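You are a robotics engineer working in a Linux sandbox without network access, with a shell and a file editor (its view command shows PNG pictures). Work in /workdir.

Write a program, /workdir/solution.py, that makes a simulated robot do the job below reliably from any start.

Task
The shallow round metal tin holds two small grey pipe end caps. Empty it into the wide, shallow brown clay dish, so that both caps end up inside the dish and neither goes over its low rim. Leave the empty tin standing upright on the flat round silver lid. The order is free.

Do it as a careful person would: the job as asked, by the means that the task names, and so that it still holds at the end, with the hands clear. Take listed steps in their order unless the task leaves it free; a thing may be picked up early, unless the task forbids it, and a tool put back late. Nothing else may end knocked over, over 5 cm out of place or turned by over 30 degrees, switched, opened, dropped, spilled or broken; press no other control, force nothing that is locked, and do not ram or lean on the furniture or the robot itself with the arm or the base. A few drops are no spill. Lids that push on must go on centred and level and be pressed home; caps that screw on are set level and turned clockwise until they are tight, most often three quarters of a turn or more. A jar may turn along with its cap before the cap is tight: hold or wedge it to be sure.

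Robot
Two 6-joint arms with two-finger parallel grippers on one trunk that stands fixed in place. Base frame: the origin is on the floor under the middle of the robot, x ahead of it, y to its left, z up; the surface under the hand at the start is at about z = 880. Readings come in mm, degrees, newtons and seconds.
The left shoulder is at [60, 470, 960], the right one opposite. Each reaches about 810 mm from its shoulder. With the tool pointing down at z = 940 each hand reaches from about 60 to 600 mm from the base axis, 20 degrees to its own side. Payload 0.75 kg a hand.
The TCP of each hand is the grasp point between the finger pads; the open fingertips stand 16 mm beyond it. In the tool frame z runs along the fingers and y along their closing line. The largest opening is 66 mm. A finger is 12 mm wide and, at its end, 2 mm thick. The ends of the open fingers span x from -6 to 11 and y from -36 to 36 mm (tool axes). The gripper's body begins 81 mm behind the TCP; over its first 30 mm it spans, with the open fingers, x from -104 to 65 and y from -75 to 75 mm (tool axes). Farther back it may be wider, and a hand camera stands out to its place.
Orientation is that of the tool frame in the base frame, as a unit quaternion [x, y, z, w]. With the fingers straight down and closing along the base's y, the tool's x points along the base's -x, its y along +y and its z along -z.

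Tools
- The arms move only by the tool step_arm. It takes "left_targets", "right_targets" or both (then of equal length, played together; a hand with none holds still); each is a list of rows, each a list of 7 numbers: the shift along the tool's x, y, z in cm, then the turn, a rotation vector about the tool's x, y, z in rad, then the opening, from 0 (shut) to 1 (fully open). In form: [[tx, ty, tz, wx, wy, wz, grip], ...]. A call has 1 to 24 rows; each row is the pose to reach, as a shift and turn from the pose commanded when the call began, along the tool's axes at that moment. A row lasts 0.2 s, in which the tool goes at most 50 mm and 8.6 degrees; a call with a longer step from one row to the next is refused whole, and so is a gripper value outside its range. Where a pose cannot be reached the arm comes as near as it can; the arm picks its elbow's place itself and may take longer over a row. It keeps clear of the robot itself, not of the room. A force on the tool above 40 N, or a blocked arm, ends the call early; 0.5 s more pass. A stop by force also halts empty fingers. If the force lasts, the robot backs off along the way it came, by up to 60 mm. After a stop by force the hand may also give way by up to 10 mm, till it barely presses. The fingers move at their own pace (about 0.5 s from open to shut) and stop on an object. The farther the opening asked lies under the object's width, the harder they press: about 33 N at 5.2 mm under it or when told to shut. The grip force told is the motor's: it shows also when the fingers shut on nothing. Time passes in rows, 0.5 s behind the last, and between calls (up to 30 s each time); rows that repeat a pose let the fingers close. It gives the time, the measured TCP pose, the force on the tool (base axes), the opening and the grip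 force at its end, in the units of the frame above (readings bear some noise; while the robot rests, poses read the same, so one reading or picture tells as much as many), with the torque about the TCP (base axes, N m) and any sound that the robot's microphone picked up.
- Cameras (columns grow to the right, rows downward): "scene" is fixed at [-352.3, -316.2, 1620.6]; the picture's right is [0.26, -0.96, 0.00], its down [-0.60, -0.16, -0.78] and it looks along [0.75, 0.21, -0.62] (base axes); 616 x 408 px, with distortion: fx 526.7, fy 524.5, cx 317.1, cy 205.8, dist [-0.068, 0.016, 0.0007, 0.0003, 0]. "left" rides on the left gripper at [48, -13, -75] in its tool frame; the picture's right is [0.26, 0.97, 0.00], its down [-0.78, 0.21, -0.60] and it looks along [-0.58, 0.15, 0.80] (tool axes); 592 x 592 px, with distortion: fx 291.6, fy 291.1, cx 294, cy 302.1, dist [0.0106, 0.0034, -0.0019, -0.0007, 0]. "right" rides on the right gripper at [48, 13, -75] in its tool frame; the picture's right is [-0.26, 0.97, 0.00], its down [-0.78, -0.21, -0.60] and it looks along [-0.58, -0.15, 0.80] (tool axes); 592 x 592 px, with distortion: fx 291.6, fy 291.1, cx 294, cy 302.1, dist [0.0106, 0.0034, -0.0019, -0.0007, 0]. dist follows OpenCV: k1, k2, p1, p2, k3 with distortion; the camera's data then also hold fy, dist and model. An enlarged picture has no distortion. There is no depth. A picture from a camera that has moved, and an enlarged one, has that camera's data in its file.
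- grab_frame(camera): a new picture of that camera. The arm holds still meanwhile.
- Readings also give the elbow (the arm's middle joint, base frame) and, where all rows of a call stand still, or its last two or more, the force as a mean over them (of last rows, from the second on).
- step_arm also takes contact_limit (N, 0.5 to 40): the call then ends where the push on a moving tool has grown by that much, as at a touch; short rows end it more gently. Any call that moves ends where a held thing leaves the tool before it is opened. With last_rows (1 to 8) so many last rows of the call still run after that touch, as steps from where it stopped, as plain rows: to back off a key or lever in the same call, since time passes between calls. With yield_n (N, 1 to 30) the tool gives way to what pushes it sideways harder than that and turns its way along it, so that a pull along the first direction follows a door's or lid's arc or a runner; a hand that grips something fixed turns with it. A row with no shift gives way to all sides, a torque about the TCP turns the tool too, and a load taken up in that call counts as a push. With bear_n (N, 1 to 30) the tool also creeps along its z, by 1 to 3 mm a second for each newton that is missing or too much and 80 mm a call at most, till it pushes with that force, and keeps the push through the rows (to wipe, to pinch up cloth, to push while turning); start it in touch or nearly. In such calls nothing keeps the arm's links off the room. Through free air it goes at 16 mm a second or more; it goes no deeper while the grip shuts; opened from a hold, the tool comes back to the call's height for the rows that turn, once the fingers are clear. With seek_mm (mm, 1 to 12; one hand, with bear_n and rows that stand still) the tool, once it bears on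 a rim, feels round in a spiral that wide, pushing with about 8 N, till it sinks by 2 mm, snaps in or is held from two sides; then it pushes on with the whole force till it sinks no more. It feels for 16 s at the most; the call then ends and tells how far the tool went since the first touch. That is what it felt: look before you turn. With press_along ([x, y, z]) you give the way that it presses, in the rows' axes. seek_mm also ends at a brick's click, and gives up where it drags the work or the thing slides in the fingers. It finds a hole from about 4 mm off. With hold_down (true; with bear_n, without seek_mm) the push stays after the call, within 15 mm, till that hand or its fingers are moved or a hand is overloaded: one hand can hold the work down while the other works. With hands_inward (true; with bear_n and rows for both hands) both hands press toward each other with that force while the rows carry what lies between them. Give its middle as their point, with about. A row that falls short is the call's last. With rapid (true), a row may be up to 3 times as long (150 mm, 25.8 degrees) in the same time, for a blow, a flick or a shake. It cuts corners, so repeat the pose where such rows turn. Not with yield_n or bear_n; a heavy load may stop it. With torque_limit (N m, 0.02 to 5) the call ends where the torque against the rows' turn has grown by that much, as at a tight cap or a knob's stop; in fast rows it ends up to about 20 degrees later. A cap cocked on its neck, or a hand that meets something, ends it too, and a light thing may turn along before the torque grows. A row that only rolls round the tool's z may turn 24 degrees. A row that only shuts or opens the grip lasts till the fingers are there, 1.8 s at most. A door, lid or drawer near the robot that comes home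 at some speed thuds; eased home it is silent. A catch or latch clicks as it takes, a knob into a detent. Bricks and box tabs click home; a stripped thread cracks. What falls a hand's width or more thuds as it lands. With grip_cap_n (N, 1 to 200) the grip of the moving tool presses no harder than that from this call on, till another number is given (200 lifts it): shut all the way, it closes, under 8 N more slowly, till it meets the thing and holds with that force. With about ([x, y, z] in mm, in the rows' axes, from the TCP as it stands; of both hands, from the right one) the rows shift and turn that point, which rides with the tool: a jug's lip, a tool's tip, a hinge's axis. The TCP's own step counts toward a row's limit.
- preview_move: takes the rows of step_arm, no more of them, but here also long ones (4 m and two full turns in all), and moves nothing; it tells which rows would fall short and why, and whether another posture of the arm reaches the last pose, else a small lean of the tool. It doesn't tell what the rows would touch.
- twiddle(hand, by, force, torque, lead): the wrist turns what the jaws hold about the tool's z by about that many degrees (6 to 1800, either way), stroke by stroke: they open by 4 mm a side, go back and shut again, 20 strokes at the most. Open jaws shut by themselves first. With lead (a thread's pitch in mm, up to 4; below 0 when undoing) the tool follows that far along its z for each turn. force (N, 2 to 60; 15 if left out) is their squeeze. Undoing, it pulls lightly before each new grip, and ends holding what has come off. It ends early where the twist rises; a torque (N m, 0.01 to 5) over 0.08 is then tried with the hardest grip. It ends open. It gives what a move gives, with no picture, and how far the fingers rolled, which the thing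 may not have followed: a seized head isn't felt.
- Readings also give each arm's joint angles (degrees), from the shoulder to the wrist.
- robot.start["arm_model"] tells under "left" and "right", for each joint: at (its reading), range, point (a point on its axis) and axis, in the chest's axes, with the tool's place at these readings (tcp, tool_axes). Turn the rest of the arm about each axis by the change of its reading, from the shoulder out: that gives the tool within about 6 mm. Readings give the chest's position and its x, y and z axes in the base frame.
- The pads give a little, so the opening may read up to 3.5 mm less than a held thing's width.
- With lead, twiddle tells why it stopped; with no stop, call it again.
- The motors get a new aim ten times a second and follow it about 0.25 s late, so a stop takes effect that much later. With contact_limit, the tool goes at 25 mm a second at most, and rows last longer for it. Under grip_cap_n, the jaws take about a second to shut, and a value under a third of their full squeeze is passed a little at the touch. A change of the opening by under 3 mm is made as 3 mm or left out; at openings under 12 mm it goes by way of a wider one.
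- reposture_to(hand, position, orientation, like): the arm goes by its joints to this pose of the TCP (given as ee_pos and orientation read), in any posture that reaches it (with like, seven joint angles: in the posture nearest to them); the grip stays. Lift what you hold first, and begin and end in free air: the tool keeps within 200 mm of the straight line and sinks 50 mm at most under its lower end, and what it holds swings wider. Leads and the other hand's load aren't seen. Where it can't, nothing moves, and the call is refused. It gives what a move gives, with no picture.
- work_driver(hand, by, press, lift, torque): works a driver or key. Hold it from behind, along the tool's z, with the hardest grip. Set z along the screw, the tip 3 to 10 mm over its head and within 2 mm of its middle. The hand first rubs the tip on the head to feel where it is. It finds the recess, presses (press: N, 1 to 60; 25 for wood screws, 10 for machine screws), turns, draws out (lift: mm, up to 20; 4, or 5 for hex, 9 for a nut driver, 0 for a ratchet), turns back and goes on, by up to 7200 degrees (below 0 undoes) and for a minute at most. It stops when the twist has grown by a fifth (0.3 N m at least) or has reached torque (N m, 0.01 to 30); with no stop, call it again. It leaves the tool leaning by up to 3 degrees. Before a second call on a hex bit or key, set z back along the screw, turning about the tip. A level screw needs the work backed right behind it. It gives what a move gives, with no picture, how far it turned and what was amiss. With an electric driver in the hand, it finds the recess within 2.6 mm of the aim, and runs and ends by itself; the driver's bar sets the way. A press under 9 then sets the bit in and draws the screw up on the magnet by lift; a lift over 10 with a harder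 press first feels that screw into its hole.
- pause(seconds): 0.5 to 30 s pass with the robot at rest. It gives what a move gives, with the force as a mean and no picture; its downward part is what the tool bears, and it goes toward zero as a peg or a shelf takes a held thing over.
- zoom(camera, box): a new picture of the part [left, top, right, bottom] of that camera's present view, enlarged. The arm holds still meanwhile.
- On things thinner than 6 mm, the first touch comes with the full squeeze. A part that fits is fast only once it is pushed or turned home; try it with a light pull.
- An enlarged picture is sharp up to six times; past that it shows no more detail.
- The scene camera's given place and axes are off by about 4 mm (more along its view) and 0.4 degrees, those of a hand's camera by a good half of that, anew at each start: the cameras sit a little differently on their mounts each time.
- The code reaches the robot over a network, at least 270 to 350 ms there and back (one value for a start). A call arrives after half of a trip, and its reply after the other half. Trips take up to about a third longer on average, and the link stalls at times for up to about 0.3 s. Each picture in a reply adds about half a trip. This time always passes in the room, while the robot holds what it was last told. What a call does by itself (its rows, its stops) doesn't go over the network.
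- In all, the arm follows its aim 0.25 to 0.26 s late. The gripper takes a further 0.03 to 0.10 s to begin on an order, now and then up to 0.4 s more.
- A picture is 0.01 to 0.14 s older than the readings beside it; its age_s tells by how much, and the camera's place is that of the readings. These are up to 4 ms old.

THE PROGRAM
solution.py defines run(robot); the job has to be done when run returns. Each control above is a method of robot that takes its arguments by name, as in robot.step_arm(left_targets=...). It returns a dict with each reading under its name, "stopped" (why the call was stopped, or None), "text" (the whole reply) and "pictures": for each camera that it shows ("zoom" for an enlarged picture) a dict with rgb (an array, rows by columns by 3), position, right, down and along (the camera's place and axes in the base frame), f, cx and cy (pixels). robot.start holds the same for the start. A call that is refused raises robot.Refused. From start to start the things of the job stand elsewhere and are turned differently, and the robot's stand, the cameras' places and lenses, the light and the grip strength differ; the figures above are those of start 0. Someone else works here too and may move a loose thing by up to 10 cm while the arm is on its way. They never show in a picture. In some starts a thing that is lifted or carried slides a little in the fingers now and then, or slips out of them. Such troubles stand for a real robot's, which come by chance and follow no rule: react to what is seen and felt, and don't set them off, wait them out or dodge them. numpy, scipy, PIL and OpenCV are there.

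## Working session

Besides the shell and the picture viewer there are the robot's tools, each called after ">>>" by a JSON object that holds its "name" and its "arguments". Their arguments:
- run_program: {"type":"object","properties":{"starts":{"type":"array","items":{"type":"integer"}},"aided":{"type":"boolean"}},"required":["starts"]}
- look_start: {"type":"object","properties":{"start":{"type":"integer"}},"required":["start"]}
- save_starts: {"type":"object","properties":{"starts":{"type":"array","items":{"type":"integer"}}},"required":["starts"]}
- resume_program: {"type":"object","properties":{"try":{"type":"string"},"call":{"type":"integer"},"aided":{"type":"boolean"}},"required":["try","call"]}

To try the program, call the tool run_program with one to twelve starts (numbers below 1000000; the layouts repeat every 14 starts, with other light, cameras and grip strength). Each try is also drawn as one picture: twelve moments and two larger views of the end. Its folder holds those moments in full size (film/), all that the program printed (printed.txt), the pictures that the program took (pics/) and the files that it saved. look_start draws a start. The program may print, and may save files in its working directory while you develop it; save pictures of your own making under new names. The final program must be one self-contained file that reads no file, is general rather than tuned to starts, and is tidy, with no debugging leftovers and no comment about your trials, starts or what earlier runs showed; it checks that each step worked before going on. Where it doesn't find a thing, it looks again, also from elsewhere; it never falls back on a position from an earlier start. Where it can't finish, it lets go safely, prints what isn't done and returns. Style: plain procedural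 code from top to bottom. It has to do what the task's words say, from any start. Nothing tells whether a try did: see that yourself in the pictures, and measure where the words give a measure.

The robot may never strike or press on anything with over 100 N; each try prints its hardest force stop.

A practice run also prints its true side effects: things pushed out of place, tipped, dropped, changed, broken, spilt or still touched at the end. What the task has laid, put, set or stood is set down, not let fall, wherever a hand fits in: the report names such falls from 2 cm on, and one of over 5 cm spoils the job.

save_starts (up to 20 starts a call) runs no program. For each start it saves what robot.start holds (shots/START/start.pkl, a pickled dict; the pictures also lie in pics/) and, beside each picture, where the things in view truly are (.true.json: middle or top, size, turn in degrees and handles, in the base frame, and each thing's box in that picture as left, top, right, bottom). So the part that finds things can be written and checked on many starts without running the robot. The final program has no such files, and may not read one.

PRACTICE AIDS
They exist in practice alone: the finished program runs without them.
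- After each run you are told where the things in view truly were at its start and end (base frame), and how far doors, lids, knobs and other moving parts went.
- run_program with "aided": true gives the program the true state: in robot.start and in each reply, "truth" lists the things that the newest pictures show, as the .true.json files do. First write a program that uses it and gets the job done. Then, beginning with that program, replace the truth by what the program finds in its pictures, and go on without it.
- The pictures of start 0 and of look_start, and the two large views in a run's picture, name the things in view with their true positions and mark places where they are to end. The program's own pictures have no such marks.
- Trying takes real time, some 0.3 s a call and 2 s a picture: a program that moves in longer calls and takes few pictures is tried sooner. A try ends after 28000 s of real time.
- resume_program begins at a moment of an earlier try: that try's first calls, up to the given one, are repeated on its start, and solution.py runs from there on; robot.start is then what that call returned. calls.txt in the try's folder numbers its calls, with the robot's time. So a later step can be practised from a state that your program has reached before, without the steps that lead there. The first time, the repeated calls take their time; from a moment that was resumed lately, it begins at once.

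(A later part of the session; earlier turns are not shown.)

>>> {"name": "run_program", "arguments": {"starts": [4], "aided": true}}

```text
start 4: the program ran to its end; ended at 25 s after 12 calls; force stops 0; side effects: none; picture: runs/005_start4/film.png
truly, at the start (base frame, mm): pipe end cap middle [460.0, -150.0, 893.0], turned -90.0 degrees; clay dish middle [460.0, -310.0, 898.0], turned -90.0 degrees; pipe end cap middle [460.0, -190.0, 893.0], turned -90.0 degrees; pad tin middle [460.0, -170.0, 895.0], turned -90.0 degrees; tin lid middle [447.0, -48.0, 882.0], turned -167.0 degrees; forty millimetre deck screw middle [366.0, -343.0, 883.0], turned -20.0 degrees; forty millimetre deck screw middle [318.0, -361.0, 883.0], turned -60.0 degrees; motor oil can middle [455.0, -515.0, 1047.0], turned -94.0 degrees; tap spout middle [632.0, 569.0, 976.0], turned to -40.0 degrees (shut -60.0, open 60.0); rusty nipple middle [559.0, -204.0, 894.0], turned -102.0 degrees; coffee maker stop button middle [671.0, -230.0, 1112.0], slid to -0.0 (shut 0.0, open 4.0); forty millimetre deck screw middle [312.0, -85.0, 883.0], turned -72.0 degrees; forty millimetre deck screw middle [355.0, -80.0, 883.0], turned -5.0 degrees; pole clamp middle [553.0, -55.0, 1059.0], turned -90.0 degrees; brew button middle [673.0, -190.0, 1112.0], slid to -0.0 (shut 0.0, open 4.0); black hose middle [638.0, -346.0, 913.0]
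truly, at the end (base frame, mm): pipe end cap middle [460.0, -150.0, 893.0], turned -90.0 degrees; clay dish middle [460.0, -310.0, 898.0], turned -90.0 degrees; pipe end cap middle [460.0, -190.0, 893.0], turned -90.0 degrees; pad tin middle [460.0, -170.0, 895.0], turned -90.0 degrees; tin lid middle [447.0, -48.0, 882.0], turned -167.0 degrees; rusty nipple middle [559.0, -204.0, 894.0], turned -102.0 degrees; forty millimetre deck screw middle [355.0, -80.0, 883.0], turned -5.0 degrees; forty millimetre deck screw middle [366.0, -343.0, 883.0], turned -20.0 degrees; forty millimetre deck screw middle [312.0, -85.0, 883.0], turned -72.0 degrees; corroded flat bar middle [621.0, -190.0, 912.0], turned -102.0 degrees; old pipe middle [614.0, -188.0, 892.0], turned -89.0 degrees; pole clamp middle [553.0, -55.0, 1059.0], turned -90.0 degrees; duct tape middle [336.0, -7.0, 905.0], turned -90.0 degrees; corroded pipe middle [641.0, -195.0, 891.0], turned -89.0 degrees; black hose middle [638.0, -346.0, 913.0]; tap spout middle [632.0, 569.0, 976.0], turned to -40.0 degrees (shut -60.0, open 60.0)
truly, parts that move: tap spout turns from -60 (shut) to 60 (open) degrees: -40 at the start, -40 to -40 on the way, -40 at the end; coffee maker stop button slides from 0 (shut) to 4 (open) mm: -0 at the start, -0 to -0 on the way, -0 at the end; brew button slides from 0 (shut) to 4 (open) mm: -0 at the start, -0 to -0 on the way, -0 at the end; tap lever turns from 0 (shut) to 30 (open) degrees: -0 at the start, -0 to -0 on the way, -0 at the end
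CRASH ile "solution.py", line 796, in run
    grip_tin(S)
    ~~~~~~~~^^^
  File "solution.py", line 840, in g
    try: return f(*a, **k)
                ~^^^^^^^^^
  File "solution.py", line 647, in grip_tin
    raise Setback('the tin is not where it was')
<run_path>.Setback: the tin is not where it was
```

```bash
cd /workdir; cut -c1-220 runs/005_start4/trace.txt | head -40
```

```text
== survey call None t None
   find dish 1 [ 456. -306.  917.] 0.73 next 0.29 [('dish', [460.0, -310.0, 898.0], 0)]
   find tin 1 [ 457. -167.  910.] 0.44 next 0.33 [('tin', [460.0, -170.0, 895.0], 0)]
   find lid 1 [446. -44. 884.] 0.51 next 0.40 [('lid', [447.0, -48.0, 882.0], 0)]
  look #1 True [('cap', [460.0, -150.0, 893.0], 0), ('cap', [460.0, -190.0, 893.0], 0), ('tin', [460.0, -170.0, 895.0], 0)]
  move c7 t13 [ 327.3 -196.1 1110.7] err [-0.   1.   2.   0.2 -0.3  0.2] op 66.0 Fz -10.4 q [ 44.   5.  75.  -0. 101.  44.]
  look #2 True [('cap', [460.0, -150.0, 893.0], 0), ('cap', [460.0, -190.0, 893.0], 0), ('tin', [460.0, -170.0, 895.0], 0)]
  move c9 t20 [ 435.1 -158.2 1015.8] err [ 0.6 -1.2 -4.2 -0.3  0.5 -0.9] op 66.0 Fz 1.9 q [ 50.  19.  80. -33.  78. -97.]
  look #3 True [('cap', [460.0, -150.0, 893.0], 0), ('cap', [460.0, -190.0, 893.0], 0), ('tin', [460.0, -170.0, 895.0], 0)]
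   find dish 1 [ 456.4 -305.8  917. ] 0.52 next 0.42 [('dish', [460.0, -310.0, 898.0], 0)]
   find tin 1 [ 459.4 -167.1  910. ] 0.30 next 0.09 [('tin', [460.0, -170.0, 895.0], 0)]
   find lid 1 [445.9 -45.2 884. ] 0.73 next 0.69 [('lid', [447.0, -48.0, 882.0], 0)]
== grip_tin call 10 t 20.3
   stance -45 lean 40
  move c11 t25 [ 423.7 -194.9  973.3] err [-0.9  2.2 -2.4 -0.2  0.1  0.4] op 49.9 Fz 4.5 q [ 50.  23.  84. -37.  85. -75.]
  look #5 True [('cap', [460.0, -150.0, 893.0], 0), ('cap', [460.0, -190.0, 893.0], 0), ('tin', [460.0, -170.0, 895.0], 0)]
   find tin 1 [ 456.8 -166.1  910. ] 0.10 next 0.05 [('tin', [460.0, -170.0, 895.0], 0)]
  SETBACK in grip_tin the tin is not where it was
Traceback (most recent call last):
  File "solution.py", line 865, in run
    try: _run(_Proxy(robot))
         ~~~~^^^^^^^^^^^^^^^
  File "solution.py", line 796, in run
    grip_tin(S)
    ~~~~~~~~^^^
  File "solution.py", line 840, in g
    try: return f(*a, **k)
                ~^^^^^^^^^
  File "solution.py", line 647, in grip_tin
    raise Setback('the tin is not where it was')
<run_path>.Setback: the tin is not where it was

cpu 13 errors [  1.   -0.3   0.   -3.6  -3.9  -0.5 -17.6   8.7  -0.4  -0.2   0.1   0.    1.2   0.3  -3.1  -0.1  -0.1  -0.1] lag 
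```

```bash
cd /workdir && cat dev/main.py
```

```text
"""Tip the caps from the tin into the clay dish, then stand the tin on the lid (right arm).

All places are measured in one frame, that of a top view of the counter taken by the scene
camera. Matching the counter's grain in a hand picture to that view tells where the hand truly
is. Poses are 4 x 4 matrices, in mm; angles are in degrees.
"""
import cv2
import numpy as np
from numpy.linalg import inv, norm
from scipy.optimize import least_squares
from scipy.spatial.transform import Rotation

TOP = 880.0                                 # height of the counter
TIN_R, TIN_H = 46.4, 30.0
DISH_R, DISH_H, DISH_FLOOR = 75.0, 37.0, 6.0
LID_R, LID_H = 39.6, 4.0
CAP_R, CAP_H = 10.5, 18.0
RINGS = {'dish': (DISH_R, DISH_H, 2.5), 'tin': (TIN_R, TIN_H, 1.0), 'lid': (LID_R, LID_H, 1.0)}
AREA = (180, -680), (760, 160)              # the counter within the right arm's reach
JOINTS = [0, 1, 3, 4, 5, 6]
FULL_OPENING = 66.0
LEANS = (40, 30)                            # of the hand at the grip; it lets the tin tip further
GRIP_DEPTH = 14.0


class Setback(Exception):
    """A step did not work out."""


# ---------------------------------------------------------------- geometry

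def turn(axis, degrees):
    return Rotation.from_euler(axis, degrees, degrees=True).as_matrix()


def pose(R=np.eye(3), p=(0, 0, 0)):
    T = np.eye(4)
    T[:3, :3], T[:3, 3] = R, p
    return T


def nudge(v):
    return pose(Rotation.from_rotvec(v[3:], degrees=True).as_matrix(), v[:3])


def gap(A, B):
    """Shift and turn that lead from B to A."""
    return np.r_[A[:3, 3] - B[:3, 3], Rotation.from_matrix(A[:3, :3] @ B[:3, :3].T).as_rotvec(degrees=True)]


def place(T, points):
    return np.asarray(points, float) @ T[:3, :3].T + T[:3, 3]


def raised(T, height):
    return pose(p=(0, 0, height)) @ T


def circle(radius, z=0.0, n=72):
    a = np.arange(n) * 2 * np.pi / n
    return np.c_[radius * np.cos(a), radius * np.sin(a), np.full(n, z)]


def grid(lo, hi, z, step=1.0):
    X, Y = np.meshgrid(np.arange(lo[0], hi[0], step), np.arange(lo[1], hi[1], step))
    return np.stack([X, Y, np.full_like(X, z, float)], -1).astype(float)


def tilt_of(T):
    return np.degrees(np.arccos(np.clip(T[2, 2], -1, 1)))


def hand_pose(point, heading, lean):
    """Fingers down, then leant so that they point along the heading, with the camera on top."""
    return pose(turn('z', heading) @ turn('y', -lean) @ np.diag([1.0, -1, -1]), point)


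def grip_pose(lean):
    """The hand on the tin's wall, in the tin's frame (origin in the rim's middle, lip along x)."""
    T = hand_pose((0, 0, 0), 0, lean)
    T[:3, 3] = np.array([10.0, 1 - TIN_R, -GRIP_DEPTH]) - T[:3, :3] @ [4, 0, 16]
    return T


def hand_gap(points, opening):
    """Distance from points in the tool frame to the fingers, rail, cameras and wrist."""
    x, y, z = np.moveaxis(points, -1, 0)
    along = [-78, -62, -52, -38, 16]
    finger = ((np.interp(z, along, [-16, -22, -22, -16, 0]), np.interp(z, along, [6, 5, 4, 3, 0]), -78),
              (np.interp(z, along, [25, 32, 33, 24, 10]), np.interp(z, along, [26, 25, 25, 22, 2]), 16),
              (x, np.abs(y) - opening / 2, z))
    boxes = [((-20, -76, -103), (28, 76, -76)), ((23, 3, -97), (66, 23, -77)),
             ((-108, -24, -137), (-30, 24, -96)), ((-35, -35, -240), (35, 35, -100))]
    parts = [finger] + [(lo, hi, (x, y, z)) for lo, hi in boxes]
    return np.min([np.sqrt(sum(np.maximum(np.maximum(a - v, v - b), 0) ** 2 for a, b, v in zip(*part)))
                   for part in parts], 0)


# ---------------------------------------------------------------- the arm

def arm_of(start):
    model = start['arm_model']['right']
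    chest = pose(np.array(start['chest axes']).T, start['chest position'])
    axes = np.array(model['axis'])[JOINTS] @ chest[:3, :3].T
    tool = pose(Rotation.from_matrix(np.array(model['tool_axes']).T).as_matrix(), model['tcp'])
    return {'at': np.array(model['at'])[JOINTS], 'range': np.array(model['range'])[JOINTS],
            'point': place(chest, np.array(model['point'])[JOINTS]),
            'axis': axes / norm(axes, axis=1)[:, None], 'tool': chest @ tool}


def chain(arm, q):
    """The tool's pose and each joint's point and axis at the angles q."""
    T, points, axes = np.eye(4), [], []
    turns = Rotation.from_rotvec(arm['axis'] * (q - arm['at'])[:, None], degrees=True).as_matrix()
    for R, point, axis in zip(turns, arm['point'], arm['axis']):
        points.append(place(T, point))
        axes.append(T[:3, :3] @ axis)
        T = T @ pose(R, point - R @ point)
    return T @ arm['tool'], np.array(points), np.array(axes)


def forward(arm, q):
    return chain(arm, q)[0]


def solve(arm, T, q, planar=False):
    """Joint angles near q for the pose T, and how far they miss it. Planar: the forearm does not roll."""
    lever = 60 if planar else 200
    for _ in range(50):
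        now, points, axes = chain(arm, q)
        miss = gap(T, now) * np.r_[1, 1, 1, [np.radians(lever)] * 3]
        J = np.c_[np.cross(axes, now[:3, 3] - points), axes * lever].T
        J[:, 3] *= not planar
        step = np.degrees(np.linalg.solve(J.T @ J + 25 * np.eye(6), J.T @ miss))
        if np.abs(step).max() < 0.005:
            break
        q = np.clip(q + step * min(1, 10 / np.abs(step).max()), *arm['range'].T)
    return q, norm(miss)


def read_pose(reply):
    return pose(Rotation.from_quat(reply['right_orientation']).as_matrix(), reply['right_ee_pos'])


def begin(robot):
    start = robot.start
    arm = arm_of(start)
    return {'robot': robot, 'arm': arm, 'reply': start, 'command': read_pose(start), 'opening': FULL_OPENING,
            'aim': arm['at'].copy(), 'way': np.zeros(6),
            'lag': np.array([[0, 1.3, 0.5, 0, 0, 0], [0, -0.4, -0.35, 0, 0, 0]]),
            'mount': inv(read_pose(start)) @ camera_of(start['pictures']['right'])['T'],
            'scene': camera_of(start['pictures']['scene']), 'sightings': [], 'errors': np.zeros(18),
            'world': np.eye(4), 'held': None, 'at': {}, 'bare': None, 'masks': {}}


def read_joints(S):
    return solve(S['arm'], read_pose(S['reply']), np.array(S['reply']['right_joint angles'])[JOINTS])[0]


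def true_pose(S, q):
    return S['world'] @ forward(S['arm'], q + S['errors'][:6])


def here(S):
    return true_pose(S, read_joints(S))


def joints_for(S, T, q, planar=False):
    q, miss = solve(S['arm'], inv(S['world']) @ T, q + S['errors'][:6], planar)
    return q - S['errors'][:6], miss


def bearing(S, point):
    """Direction from the shoulder to a point."""
    x, y = (np.asarray(point)[:2] - place(S['world'], S['arm']['point'][0])[:2])
    return np.degrees(np.arctan2(y, x))


def heading_of(S, T):
    """The hand's heading, counted so that the wrist never has to wind through its stop."""
    away = bearing(S, T[:3, 3])
    return away + (np.degrees(np.arctan2(T[0, 1], -T[1, 1])) - away + 320) % 360 - 320


def route(S, A, B, pivot=np.eye(4)):
    """Poses from A to B on which the pivot, a frame that rides with the tool, goes straight."""
    a, b = heading_of(S, A), heading_of(S, B)
    A, B = A @ pivot, B @ pivot
    first = turn('z', -a) @ A[:3, :3]
    swing = gap(pose(turn('z', -b) @ B[:3, :3]), pose(first))
    shift = B[:3, 3] - A[:3, 3]
    n = int(max(norm(shift) / 10, (abs(b - a) + norm(swing)) / 3)) + 1
    return [pose(turn('z', a + (b - a) * k) @ nudge(swing * k)[:3, :3] @ first, A[:3, 3] + shift * k) @ inv(pivot)
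            for k in np.arange(1, n + 1) / n]


def plan(S, poses, planar=False):
    """Joint angles along the poses, or None if the arm cannot follow them."""
    path = [S['aim']]
    for T in poses:
        q, miss = joints_for(S, T, path[-1], planar)
        if miss > (8 if planar else 3):
            return None
        path.append(q)


def send(S, commands):
    """Play the commanded poses, as rows relative to the pose commanded before."""
    for first in range(0, len(commands), 24):
        part = commands[first:first + 24]
        steps = [gap(inv(S['command']) @ T, np.eye(4)) for T in part]
        rows = [[*map(float, s[:3] / 10), *map(float, np.radians(s[3:])), S['opening'] / FULL_OPENING] for s in steps]
        S['reply'] = S['robot'].step_arm(right_targets=rows)
        S['command'] = part[-1]
        if S['reply']['stopped']:
            S['command'], S['aim'] = read_pose(S['reply']), read_joints(S)
            raise Setback('the arm stopped: %s' % S['reply']['stopped'])


def follow(S, poses, mm=25, degrees=7, planar=False, free=True):
    """Go through true poses at a pace per row. Each joint is led by the lag it has shown that way."""
    path = plan(S, poses, planar)
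    if path is None:
        raise Setback('a place is out of reach')
    tools = [forward(S['arm'], q) for q in path]
    spans = [max(norm(g[:3]) / mm, norm(g[3:]) / degrees, 1e-6) for g in map(gap, tools[1:], tools[:-1])]
    clock = np.r_[0, np.cumsum(spans)]
    commands = [S['command']]
    for t in np.linspace(0, clock[-1], int(clock[-1]) + 2)[1:]:
        q = np.array([np.interp(t, clock, column) for column in path.T])
        S['way'] = np.clip(S['way'] + (q - S['aim']) / 0.15, -1, 1)
        S['aim'] = q
        lag = (S['lag'][0] * (1 - S['way']) + S['lag'][1] * (1 + S['way'])) / 2
        T, last = forward(S['arm'], q - lag), commands[-1]
        g = gap(T, last)
        n = int(max(norm(g[:3]) / 48, norm(g[3:]) / 8.4)) + 1
        commands += [pose(nudge(g * k / n)[:3, :3] @ last[:3, :3], last[:3, 3] + g[:3] * k / n) for k in range(1, n + 1)]
    send(S, commands[1:] + commands[-1:])
    if free and abs(S['aim'][4]) > 12:
        left = np.clip(read_joints(S) - S['aim'], -1, 1)
        S['lag'] += 0.8 * left * np.array([1 - S['way'], 1 + S['way']]) / 2


def travel(S, T, pivot=np.eye(4), **how):
    follow(S, route(S, true_pose(S, S['aim']), T, pivot), **how)


def settle(S, T, within, **how):
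    """Go to T and correct until the hand is there."""
    travel(S, T, **how)
    for _ in range(4):
        if norm(gap(T, here(S))[:3]) < within:
            return
        S['aim'] = read_joints(S)
        follow(S, [T], planar=how.get('planar', False))


def set_fingers(S, opening):
    S['opening'] = opening
    send(S, [S['command']] * 4)


def holding(S):
    return S['opening'] == 0 and S['reply']['right_opening'] > 1.2


# ---------------------------------------------------------------- pictures

def camera_of(picture):
    R = Rotation.from_matrix(np.array([picture['right'], picture['down'], picture['along']], float).T).as_matrix()
    rgb = np.asarray(picture['rgb'], np.float32)
    return {'T': pose(R, picture['position']), 'f': np.array([picture['f'], picture.get('fy', picture['f'])]),
            'c': np.array([picture['cx'], picture['cy']]), 'dist': picture.get('dist', np.zeros(5)),
            'rgb': rgb, 'open': np.ones(rgb.shape[:2], np.float32)}


def project(cam, points):
    P = place(inv(cam['T']), points)
    depth = np.where(P[..., 2] > 0.3 * norm(P, axis=-1), P[..., 2], np.nan)
    x, y = P[..., 0] / depth, P[..., 1] / depth
    k1, k2, p1, p2, k3 = cam['dist']
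    r2 = x * x + y * y
    s = 1 + r2 * (k1 + r2 * (k2 + r2 * k3))
    return np.stack([x * s + 2 * p1 * x * y + p2 * (r2 + 2 * x * x),
                     y * s + p1 * (r2 + 2 * y * y) + 2 * p2 * x * y], -1) * cam['f'] + cam['c']


def rays(cam, shape, step=1):
    """Points 1 mm deep on the lines of sight of every step-th pixel, taking the lens as ideal."""
    pixels = grid((step / 2 - 0.5,) * 2, (shape[1] - 0.5, shape[0] - 0.5), 1, step)
    pixels[..., :2] = (pixels[..., :2] - cam['c']) / cam['f']
    return pixels


def sample(image, pixels, border=cv2.BORDER_REPLICATE):
    pixels = np.nan_to_num(pixels, nan=-9).clip(-9, 9999).astype(np.float32)
    return cv2.remap(image, pixels, None, cv2.INTER_LINEAR, borderMode=border)


def view(cam, points):
    """The colours that a camera shows at a grid of points, and which of them it can see."""
    pixels = project(cam, points)
    return sample(cam['rgb'], pixels), sample(cam['open'], pixels, cv2.BORDER_CONSTANT) > 0.99


def blur(image, sigma):
    return cv2.GaussianBlur(np.asarray(image, np.float32), (0, 0), sigma)


def grain(cam, points):
    rgb, seen = view(cam, points)
    grey = np.log(rgb.mean(2) + 10)
    return (blur(grey, 0.8) - blur(grey, 4)) * seen, seen


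def edges(rgb, sigma=0.8):
    """Edge directions as doubled angles, of length near 1 on a clear edge."""
    logs = blur(np.log(rgb + 10), sigma)
    slope = cv2.Sobel(logs, -1, 1, 0) + 1j * cv2.Sobel(logs, -1, 0, 1)
    doubled = (slope * slope).sum(2)
    energy = blur((np.abs(slope) ** 2).sum(2), sigma) + 0.05
    return blur(np.dstack([doubled.real, doubled.imag]), sigma) / energy[..., None]


def scene_view(S, lo, hi, times=3):
    """An enlarged view of a part of the counter, joined from as many pictures as that takes."""
    scene = S['scene']
    rows, columns = scene['open'].shape
    cam = dict(scene, f=scene['f'] * times, c=scene['c'] * times, dist=np.zeros(5))
    cam['rgb'] = np.zeros((rows * times, columns * times, 3), np.float32)
    cam['open'] = np.zeros((rows * times, columns * times), np.float32)
    wanted = project(scene, grid(lo, hi, TOP, 15)).reshape(-1, 2)
    wanted = wanted[((wanted > 3) & (wanted < (columns - 4, rows - 4))).all(1)]
    size = np.array([columns, rows]) / times
    sight = place(cam['T'], rays(cam, cam['open'].shape) * 1000)
    while len(wanted):
        band = wanted[wanted[:, 1] < wanted[:, 1].min() + size[1] - 10]
        corner = np.clip(band.min(0) - 5, 0, (columns - 1, rows - 1) - size)
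        box = [int(v) for v in (*corner, *(corner + size))]
        rgb, seen = view(camera_of(S['robot'].zoom(camera='scene', box=box)['pictures']['zoom']), sight)
        cam['rgb'][seen], cam['open'][seen] = rgb[seen], 1
        wanted = wanted[~((wanted >= corner) & (wanted <= corner + size - 2)).all(1)]
    return cam


def scene_near(S, point, reach):
    return scene_view(S, point[:2] - reach, point[:2] + reach)


# ---------------------------------------------------------------- where the hand truly is

def grain_matches(S, cam, reach, half=13, stride=14):
    """Pairs of counter points: where the picture puts a patch of grain, and where the map has it."""
    G, known = S['map']
    texture, seen = grain(cam, G)
    pairs = []
    for i in range(half, G.shape[0] - half, stride):
        for j in range(half, G.shape[1] - half, stride):
            patch = np.s_[i - half:i + half + 1, j - half:j + half + 1]
            if not seen[patch].all() or np.median(np.abs(texture[patch])) < 0.02:
                continue
            top, left = max(0, i - half - reach), max(0, j - half - reach)
            fit = cv2.matchTemplate(known[top:i + half + reach + 1, left:j + half + reach + 1],
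                                    texture[patch], cv2.TM_CCOEFF_NORMED)
            a, b = np.unravel_index(fit.argmax(), fit.shape)
            if fit[a, b] > 0.5 and 0 < a < fit.shape[0] - 1 and 0 < b < fit.shape[1] - 1:
< truncated lines 369-446 >
... (busy > 0.45) & seen


def clay(rgb):
    r, g, b = np.moveaxis(blur(rgb, 1.0) + 5, -1, 0)
    return (r > 1.25 * g) & (r > 1.45 * b) & (g > 0.95 * b)


def spread_over(image, kernel):
    return cv2.filter2D(np.asarray(image, np.float32), -1, kernel / np.abs(kernel).sum(), borderType=cv2.BORDER_CONSTANT)


def likeness(cams, name, lo, hi, lift=0.0):
    """For each place, how much it looks like the middle of the thing, judged by rim, inside and surround."""
    radius, height, width = RINGS[name]
    edge = int(radius) + 16
    G = grid(np.subtract(lo, edge), np.add(hi, edge), TOP + height + lift)
    y, x = np.mgrid[-edge:edge + 1, -edge:edge + 1]
    r, doubled = np.hypot(x, y), 2 * np.arctan2(y, x)
    rim = np.exp(-0.5 * ((r - radius) / width) ** 2)
    inside, around = 1.0 * (r < radius - 7), 1.0 * (np.abs(r - radius - 10) < 4)
    sums = np.zeros((6, *G.shape[:2]))
    for cam in cams:
        rgb, seen = view(cam, G)
        field, counter = edges(rgb) * seen[..., None], grainy(cam, G)
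        fitting = clay(rgb) if name == 'dish' else ~counter & ~clay(rgb) & seen
        outside = ~clay(rgb) & seen if name == 'dish' else counter | clay(rgb) & seen
        round_edge = sum(spread_over(field[..., k], rim * wave) * np.abs(rim * wave).sum() / rim.sum()
                         for k, wave in enumerate((np.cos(doubled), np.sin(doubled))))
        sums += [round_edge, spread_over(seen, rim), spread_over(fitting & seen, inside),
                 spread_over(seen, inside), spread_over(outside, around), spread_over(seen, around)]
    sharp, within, without = sums[0::2] / np.maximum(sums[1::2], 0.45)
    score = sharp * np.clip(within / 0.7, 0, 1) ** 2 * np.clip(0.4 + without, 0, 1)
    return G[edge:-edge, edge:-edge], score[edge:-edge, edge:-edge]


def find(S, cams, name, lo, hi, lift=0.0, least=0.25):
    """The middle of a thing's rim within lo..hi, or None."""
    G, score = likeness(cams, name, lo, hi, lift)
    if name == 'lid' and 'tin' in S['at'] and S['held'] is None:
        score[norm(G[..., :2] - S['at']['tin'][:2], axis=-1) < TIN_R] = 0
    best = np.unravel_index(score.argmax(), score.shape)
    if score[best] < least:
        return None
    weight = np.maximum(score - 0.8 * score[best], 0) * (norm(G - G[best], axis=-1) < 5)
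    return (G * weight[..., None]).sum((0, 1)) / weight.sum()


def refind(S, cams, name, reach=130):
    """Update a thing's place from fresh pictures. Gives how far it has moved, or None if it is not seen."""
    last = S['at'][name]
    found = find(S, cams, name, last[:2] - reach, last[:2] + reach)
    if found is None:
        return None
    S['at'][name] = found
    return norm(found[:2] - last[:2])


def note_bare(S, cam):
    bare = grainy(cam, S['map'][0])
    S['bare'] = bare if S['bare'] is None else S['bare'] | bare


def clutter(S):
    """Counter points covered by other things than those of the job."""
    G = S['map'][0]
    _, labels, stats, _ = cv2.connectedComponentsWithStats(cv2.morphologyEx(S['bare'].astype(np.uint8), cv2.MORPH_OPEN, np.ones((9, 9))))
    large = 1 + np.flatnonzero(stats[1:, cv2.CC_STAT_AREA] > 4000)
    counter = np.zeros(labels.shape, np.uint8)
    if len(large):
        cv2.fillConvexPoly(counter, cv2.convexHull(cv2.findNonZero(np.isin(labels, large).astype(np.uint8))), 1)
    covered = (cv2.erode(counter, np.ones((15, 15))) > 0) & ~S['bare']
    for name, middle in S['at'].items():
        covered &= norm(G[..., :2] - middle[:2], axis=-1) > RINGS[name][0] + 8
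    covered = cv2.morphologyEx(covered.astype(np.uint8), cv2.MORPH_OPEN, cv2.getStructuringElement(cv2.MORPH_ELLIPSE, (19, 19)))
    return G[::6, ::6][covered[::6, ::6] > 0]


def fit_rim(cams, anchor, offset, spread):
    """Fit the tin's rim. The tin is at anchor @ change @ offset; spread is the change's likely size."""
    random = np.random.default_rng(0)
    rim = place(offset, circle(TIN_R))
    fields = [edges(cam['rgb']) * (cam['open'] > 0.99)[..., None] for cam in cams]
    spread = np.array(spread, float) + 1e-3
    mean, cov = np.zeros(6), np.diag(spread ** 2)
    for _ in range(22):
        V = random.multivariate_normal(mean, cov, 500)
        V[0] = mean
        turns = Rotation.from_rotvec(V[:, 3:], degrees=True).as_matrix()
        P = place(anchor, np.einsum('nij,kj->nki', turns, rim) + V[:, None, :3])
        scores = []
        for cam, field in zip(cams, fields):
            pixels = np.nan_to_num(project(cam, P), nan=-9)
            along = np.roll(pixels, -1, 1) - np.roll(pixels, 1, 1)
            doubled = 2 * np.arctan2(along[..., 0], -along[..., 1])
            soft = np.clip(0.15 * np.median(pixels.std(0)), 0.9, 4)
            found = sample(blur(field, soft), pixels, cv2.BORDER_CONSTANT)
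            scores.append((found[..., 0] * np.cos(doubled) + found[..., 1] * np.sin(doubled)).mean(1))
        best = V[np.argsort(0.004 * ((V / spread) ** 2).sum(1) - np.sum(scores, 0))[:40]]
        mean, cov = best.mean(0), 0.6 * np.cov(best.T) + 0.4 * cov
    return anchor @ nudge(mean) @ offset, [s[0] for s in scores]


def measure_grip(S, hand, scene=None):
    """Update how the tin sits in the fingers."""
    if not holding(S):
        raise Setback('the tin is not in the fingers')
    pinch = pose(p=(0, -TIN_R, -GRIP_DEPTH / 2))
    cams = [hand] + ([scene] if scene else [])
    tin, scores = fit_rim(cams, hand['tool'] @ S['held'] @ pinch, inv(pinch), [0, 1, 3, 7, 7, 7])
    if scores[0] < 0.2:
        return False
    held = inv(hand['tool']) @ tin
    side = held[:3, :3].T @ [0, -1, 0]
    S['held'] = held @ pose(turn('z', np.degrees(np.arctan2(-side[0], side[1]))))
    return True


def hide_tin(S, hand):
    """The hand picture without the pixels of the held tin."""
    outline = project(hand, place(hand['tool'] @ S['held'], np.r_[circle(TIN_R + 3), circle(TIN_R + 3, -TIN_H)]))
    free = hand['open'].copy()
    cv2.fillConvexPoly(free, cv2.convexHull(outline[np.isfinite(outline).all(1)].astype(np.int32)), 0)
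    return dict(hand, open=free)


def things_in_tin(S, hand):
    """Length of sharp outlines (mm) inside the held tin near its lip, where caps come to lie."""
    G = grid((0, -36), (44, 36), -TIN_H / 2, 0.5)
    rgb, seen = view(hand, place(hand['tool'] @ S['held'], G))
    grey = blur(np.log(rgb.mean(2) + 10), 1.2)
    outline = cv2.Canny(*[(cv2.Sobel(grey, -1, *d) * 1000).astype(np.int16) for d in ((1, 0), (0, 1))], 150, 300, L2gradient=True)
    return 0.5 * ((outline > 0) & (cv2.erode(seen.astype(np.uint8), np.ones((9, 9))) > 0) & (norm(G[..., :2], axis=-1) < TIN_R - 5)).sum()


def survey(S):
    """Map the counter and find the dish, the tin and the lid."""
    cam = scene_view(S, *AREA)
    G = grid(*AREA, TOP)
    S['map'] = G, grain(cam, G)[0]
    note_bare(S, cam)
    for name in RINGS:
        found = find(S, [cam], name, *AREA)
        if found is not None:
            S['at'][name] = found
    hand = look(S, S['robot'].start['pictures']['right'])
    if hand['located']:
        note_bare(S, hand)


# ---------------------------------------------------------------- the steps of the job

def stance(S, poses_for, opening, headings):
    """Of the candidates (heading, hand pose, bonus), the one that is in reach and has the most room."""
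    others = clutter(S)
    low = np.concatenate([others + (0, 0, h) for h in (10, 30, 50)] +
                         [S['at']['dish'] + circle(DISH_R + 2 - d / 4, -d) for d in (0, 12)])
    high = np.concatenate([others + (0, 0, h) for h in (80, 120, 160, 200)])
    ranked = []
    for heading in headings:
        for T, bonus in poses_for(heading):
            room = [hand_gap(place(inv(T), P), opening).min(initial=99) for P in (low, high)]
            ranked.append((min(room[0], 16) + 0.2 * min(room[1], 30) + bonus, heading, T))
    for _, heading, T in sorted(ranked, key=lambda entry: -entry[0]):
        above = raised(T, 70)
        if plan(S, route(S, true_pose(S, S['aim']), above)[::4] + route(S, above, T)[::3] + [raised(T, -8)]) is not None:
            return heading, T
    raise Setback('there is no way to reach it')


def look_from_above(S, point, heading, height=140):
    """Look straight down on a point with open fingers."""
    S['opening'] = FULL_OPENING
    T = hand_pose(np.r_[point[:2], TOP + height] - turn('z', heading) @ [25, 0, 0], heading, 37)
    travel(S, T)
    hand = look(S)
    if hand['located']:
        note_bare(S, hand)
    return hand


def grip_stance(S):
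    tin = S['at']['tin']
    away = bearing(S, tin)

    def candidates(heading):
        return [(pose(turn('z', heading), tin) @ grip_pose(lean), -0.6 * (LEANS[0] - lean) - 0.03 * abs(heading - away + 60))
                for lean in LEANS]

    return stance(S, candidates, 18, away + np.arange(-130, -14, 5))


def grip_tin(S):
    """Pinch the tin's wall and lift it."""
    for _ in range(6):
        heading, T = grip_stance(S)
        grip = inv(pose(turn('z', heading), S['at']['tin'])) @ T
        S['opening'] = 50
        travel(S, raised(T, 70))
        hand = look(S)
        moved = refind(S, [hand], 'tin')
        if moved is None or not hand['located']:
            raise Setback('the tin is not where it was')
        refind(S, [hand], 'dish')
        if moved > 8:
            continue
        S['opening'] = 18
        T = pose(turn('z', heading), S['at']['tin']) @ grip
        settle(S, raised(T, 24), 2.5, mm=12)
        moved = refind(S, [look(S)], 'tin')
        if moved is None or moved > 4:
            travel(S, raised(T, 70))
            continue
        T = pose(turn('z', heading), S['at']['tin']) @ grip
        settle(S, T, 2, mm=6)
        set_fingers(S, 0)
        if not holding(S) or S['reply']['right_opening'] > 12:
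            set_fingers(S, 24)
            travel(S, raised(T, 70), mm=10)
            continue
        S['held'] = inv(grip)
        travel(S, raised(T, 40), mm=10)
        return
    raise Setback('the tin could not be gripped')


def tin_now(S):
    return true_pose(S, S['aim']) @ S['held']


def carry(S, tin, floor, **how):
    """Bring the held tin to a pose, with its lowest point no lower than floor on the way."""
    poses = route(S, true_pose(S, S['aim']), tin @ inv(S['held']), S['held'])
    body = np.r_[circle(TIN_R), circle(TIN_R, -TIN_H)]
    lifted = [raised(T, max(0, floor - place(T @ S['held'], body)[:, 2].min())) for T in poses]
    follow(S, lifted, **how)


def pouring_pose(S, tilt):
    """The tin's pose with its lip low over the dish's middle and the hand in line with the arm."""
    dish, hand = S['at']['dish'], inv(S['held'])
    heading = bearing(S, dish) - 180
    for _ in range(4):
        R = turn('z', heading) @ turn('y', tilt)
        tin = pose(R, np.r_[dish[:2], TOP + DISH_FLOOR + 28] - R @ [TIN_R, 0, 0])
        T = tin @ hand
        heading += bearing(S, T[:3, 3]) - 180 - heading_of(S, T)
    around = np.r_[dish + circle(DISH_R + 2), grid(dish[:2] - 260, dish[:2] + 260, TOP + 5, 8).reshape(-1, 3)]
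    body = np.r_[circle(TIN_R), circle(TIN_R, -TIN_H)]
    while True:
        P = place(tin, body)
        under = TOP + np.interp(norm(P[:, :2] - dish[:2], axis=1), [45, 65], [DISH_FLOOR + 25, DISH_H + 8])
        if (P[:, 2] > under).all() and hand_gap(place(inv(tin @ hand), around), 4).min() > 10:
            return tin
        tin = raised(tin, 1.5)


def tip(S, first, last, degrees):
    tilts = np.linspace(first, last, int(abs(last - first) / 5) + 2)
    follow(S, [pouring_pose(S, tilt) @ inv(S['held']) for tilt in tilts], mm=20, degrees=degrees, planar=True)


def check_dish(S, hand):
    """See the grip and the dish afresh. Gives how far the dish has moved."""
    scene = scene_near(S, (S['at']['dish'] + tin_now(S)[:3, 3]) / 2, 70)
    measure_grip(S, hand, scene)
    moved = refind(S, [hide_tin(S, hand), scene], 'dish')
    if moved is None:
        moved = refind(S, [scene_near(S, S['at']['dish'], 180)], 'dish')
    if moved is None:
        raise Setback('the dish is not where it was')
    return moved


def pour(S):
    """Tip the held tin over the dish until it is empty."""
    floor = TOP + DISH_H + 10
    check_dish(S, look(S))
    for _ in range(4):
        carry(S, tin_now(S), floor, mm=10)
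        carry(S, pouring_pose(S, 35), floor)
        if check_dish(S, look(S)) < 10:
            break
    tip(S, 35, 80, 6)
    measure_grip(S, look(S, fix=False))
    tilt = 80
    for goal in (114, 124, 134):
        tip(S, tilt, goal, 2.5)
        tilt = goal
        S['reply'] = S['robot'].pause(seconds=1)
        hand = look(S, fix=False)
        measure_grip(S, hand)
        if things_in_tin(S, hand) < 15:
            break
    tip(S, tilt, 35, 7)
    carry(S, tin_now(S), floor, mm=10)


def set_down(S, point):
    """Lower the level tin until it bears on what is under it, let go and lift the hand off."""
    T = pose(turn('z', heading_of(S, true_pose(S, S['aim']))), point + (0, 0, TIN_H)) @ inv(S['held'])
    settle(S, raised(T, 8), 2, mm=6)
    start = here(S)[2, 3]
    for depth in np.arange(3, 25, 3):
        follow(S, [raised(T, 8 - depth)], free=False)
        if depth - (start - here(S)[2, 3]) > 3:
            break
    set_fingers(S, 34)
    S['held'], S['at']['tin'] = None, point + (0, 0, TIN_H)
    S['aim'] = read_joints(S)
    travel(S, raised(here(S), 70), mm=10)


def stand_on_lid(S):
    floor = TOP + 60
    for _ in range(4):
        lid = S['at']['lid']
        away = bearing(S, lid)

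        def candidates(heading):
            return [(pose(turn('z', heading), lid + (0, 0, TIN_H)) @ inv(S['held']), -0.03 * abs(heading - away + 30))]

        heading, _ = stance(S, candidates, 34, away + np.arange(-130, -14, 5))
        R = turn('z', heading)
        carry(S, pose(R, np.r_[lid[:2], floor + TIN_H] - R @ [95, 0, 0]), min(floor, TOP + DISH_H + 10))
        hand, scene = look(S), scene_near(S, lid - R @ [40, 0, 0], 70)
        measure_grip(S, hand, scene)
        moved = refind(S, [hide_tin(S, hand), scene], 'lid')
        if moved is None:
            moved = refind(S, [scene_near(S, lid, 150)], 'lid')
        if moved is None:
            raise Setback('the lid is not where it was')
        if moved < 10:
            break
    lid = S['at']['lid']
    carry(S, pose(R, np.r_[lid[:2], floor + TIN_H]), floor - 5)
    carry(S, pose(R, lid + (0, 0, TIN_H + 22)), TOP, mm=10)
    measure_grip(S, look(S), scene_near(S, lid, 60))
    set_down(S, lid)


def run(robot):
    S = begin(robot)
    survey(S)
    tin = S['at']['tin']
    start = true_pose(S, S['aim'])
    travel(S, pose(start[:3, :3], (min(start[0, 3], tin[0] - 130), tin[1] - 30, start[2, 3])), mm=35)
    look(S)
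    hand = look_from_above(S, tin, bearing(S, tin) - 60)
    for name in RINGS:
        refind(S, [hand], name)
    grip_tin(S)
    pour(S)
    stand_on_lid(S)
    look_from_above(S, S['at']['lid'], bearing(S, S['at']['lid']) - 40)
    look_from_above(S, S['at']['dish'], bearing(S, S['at']['dish']) - 40)
    scene_near(S, S['at']['dish'], 70)
```

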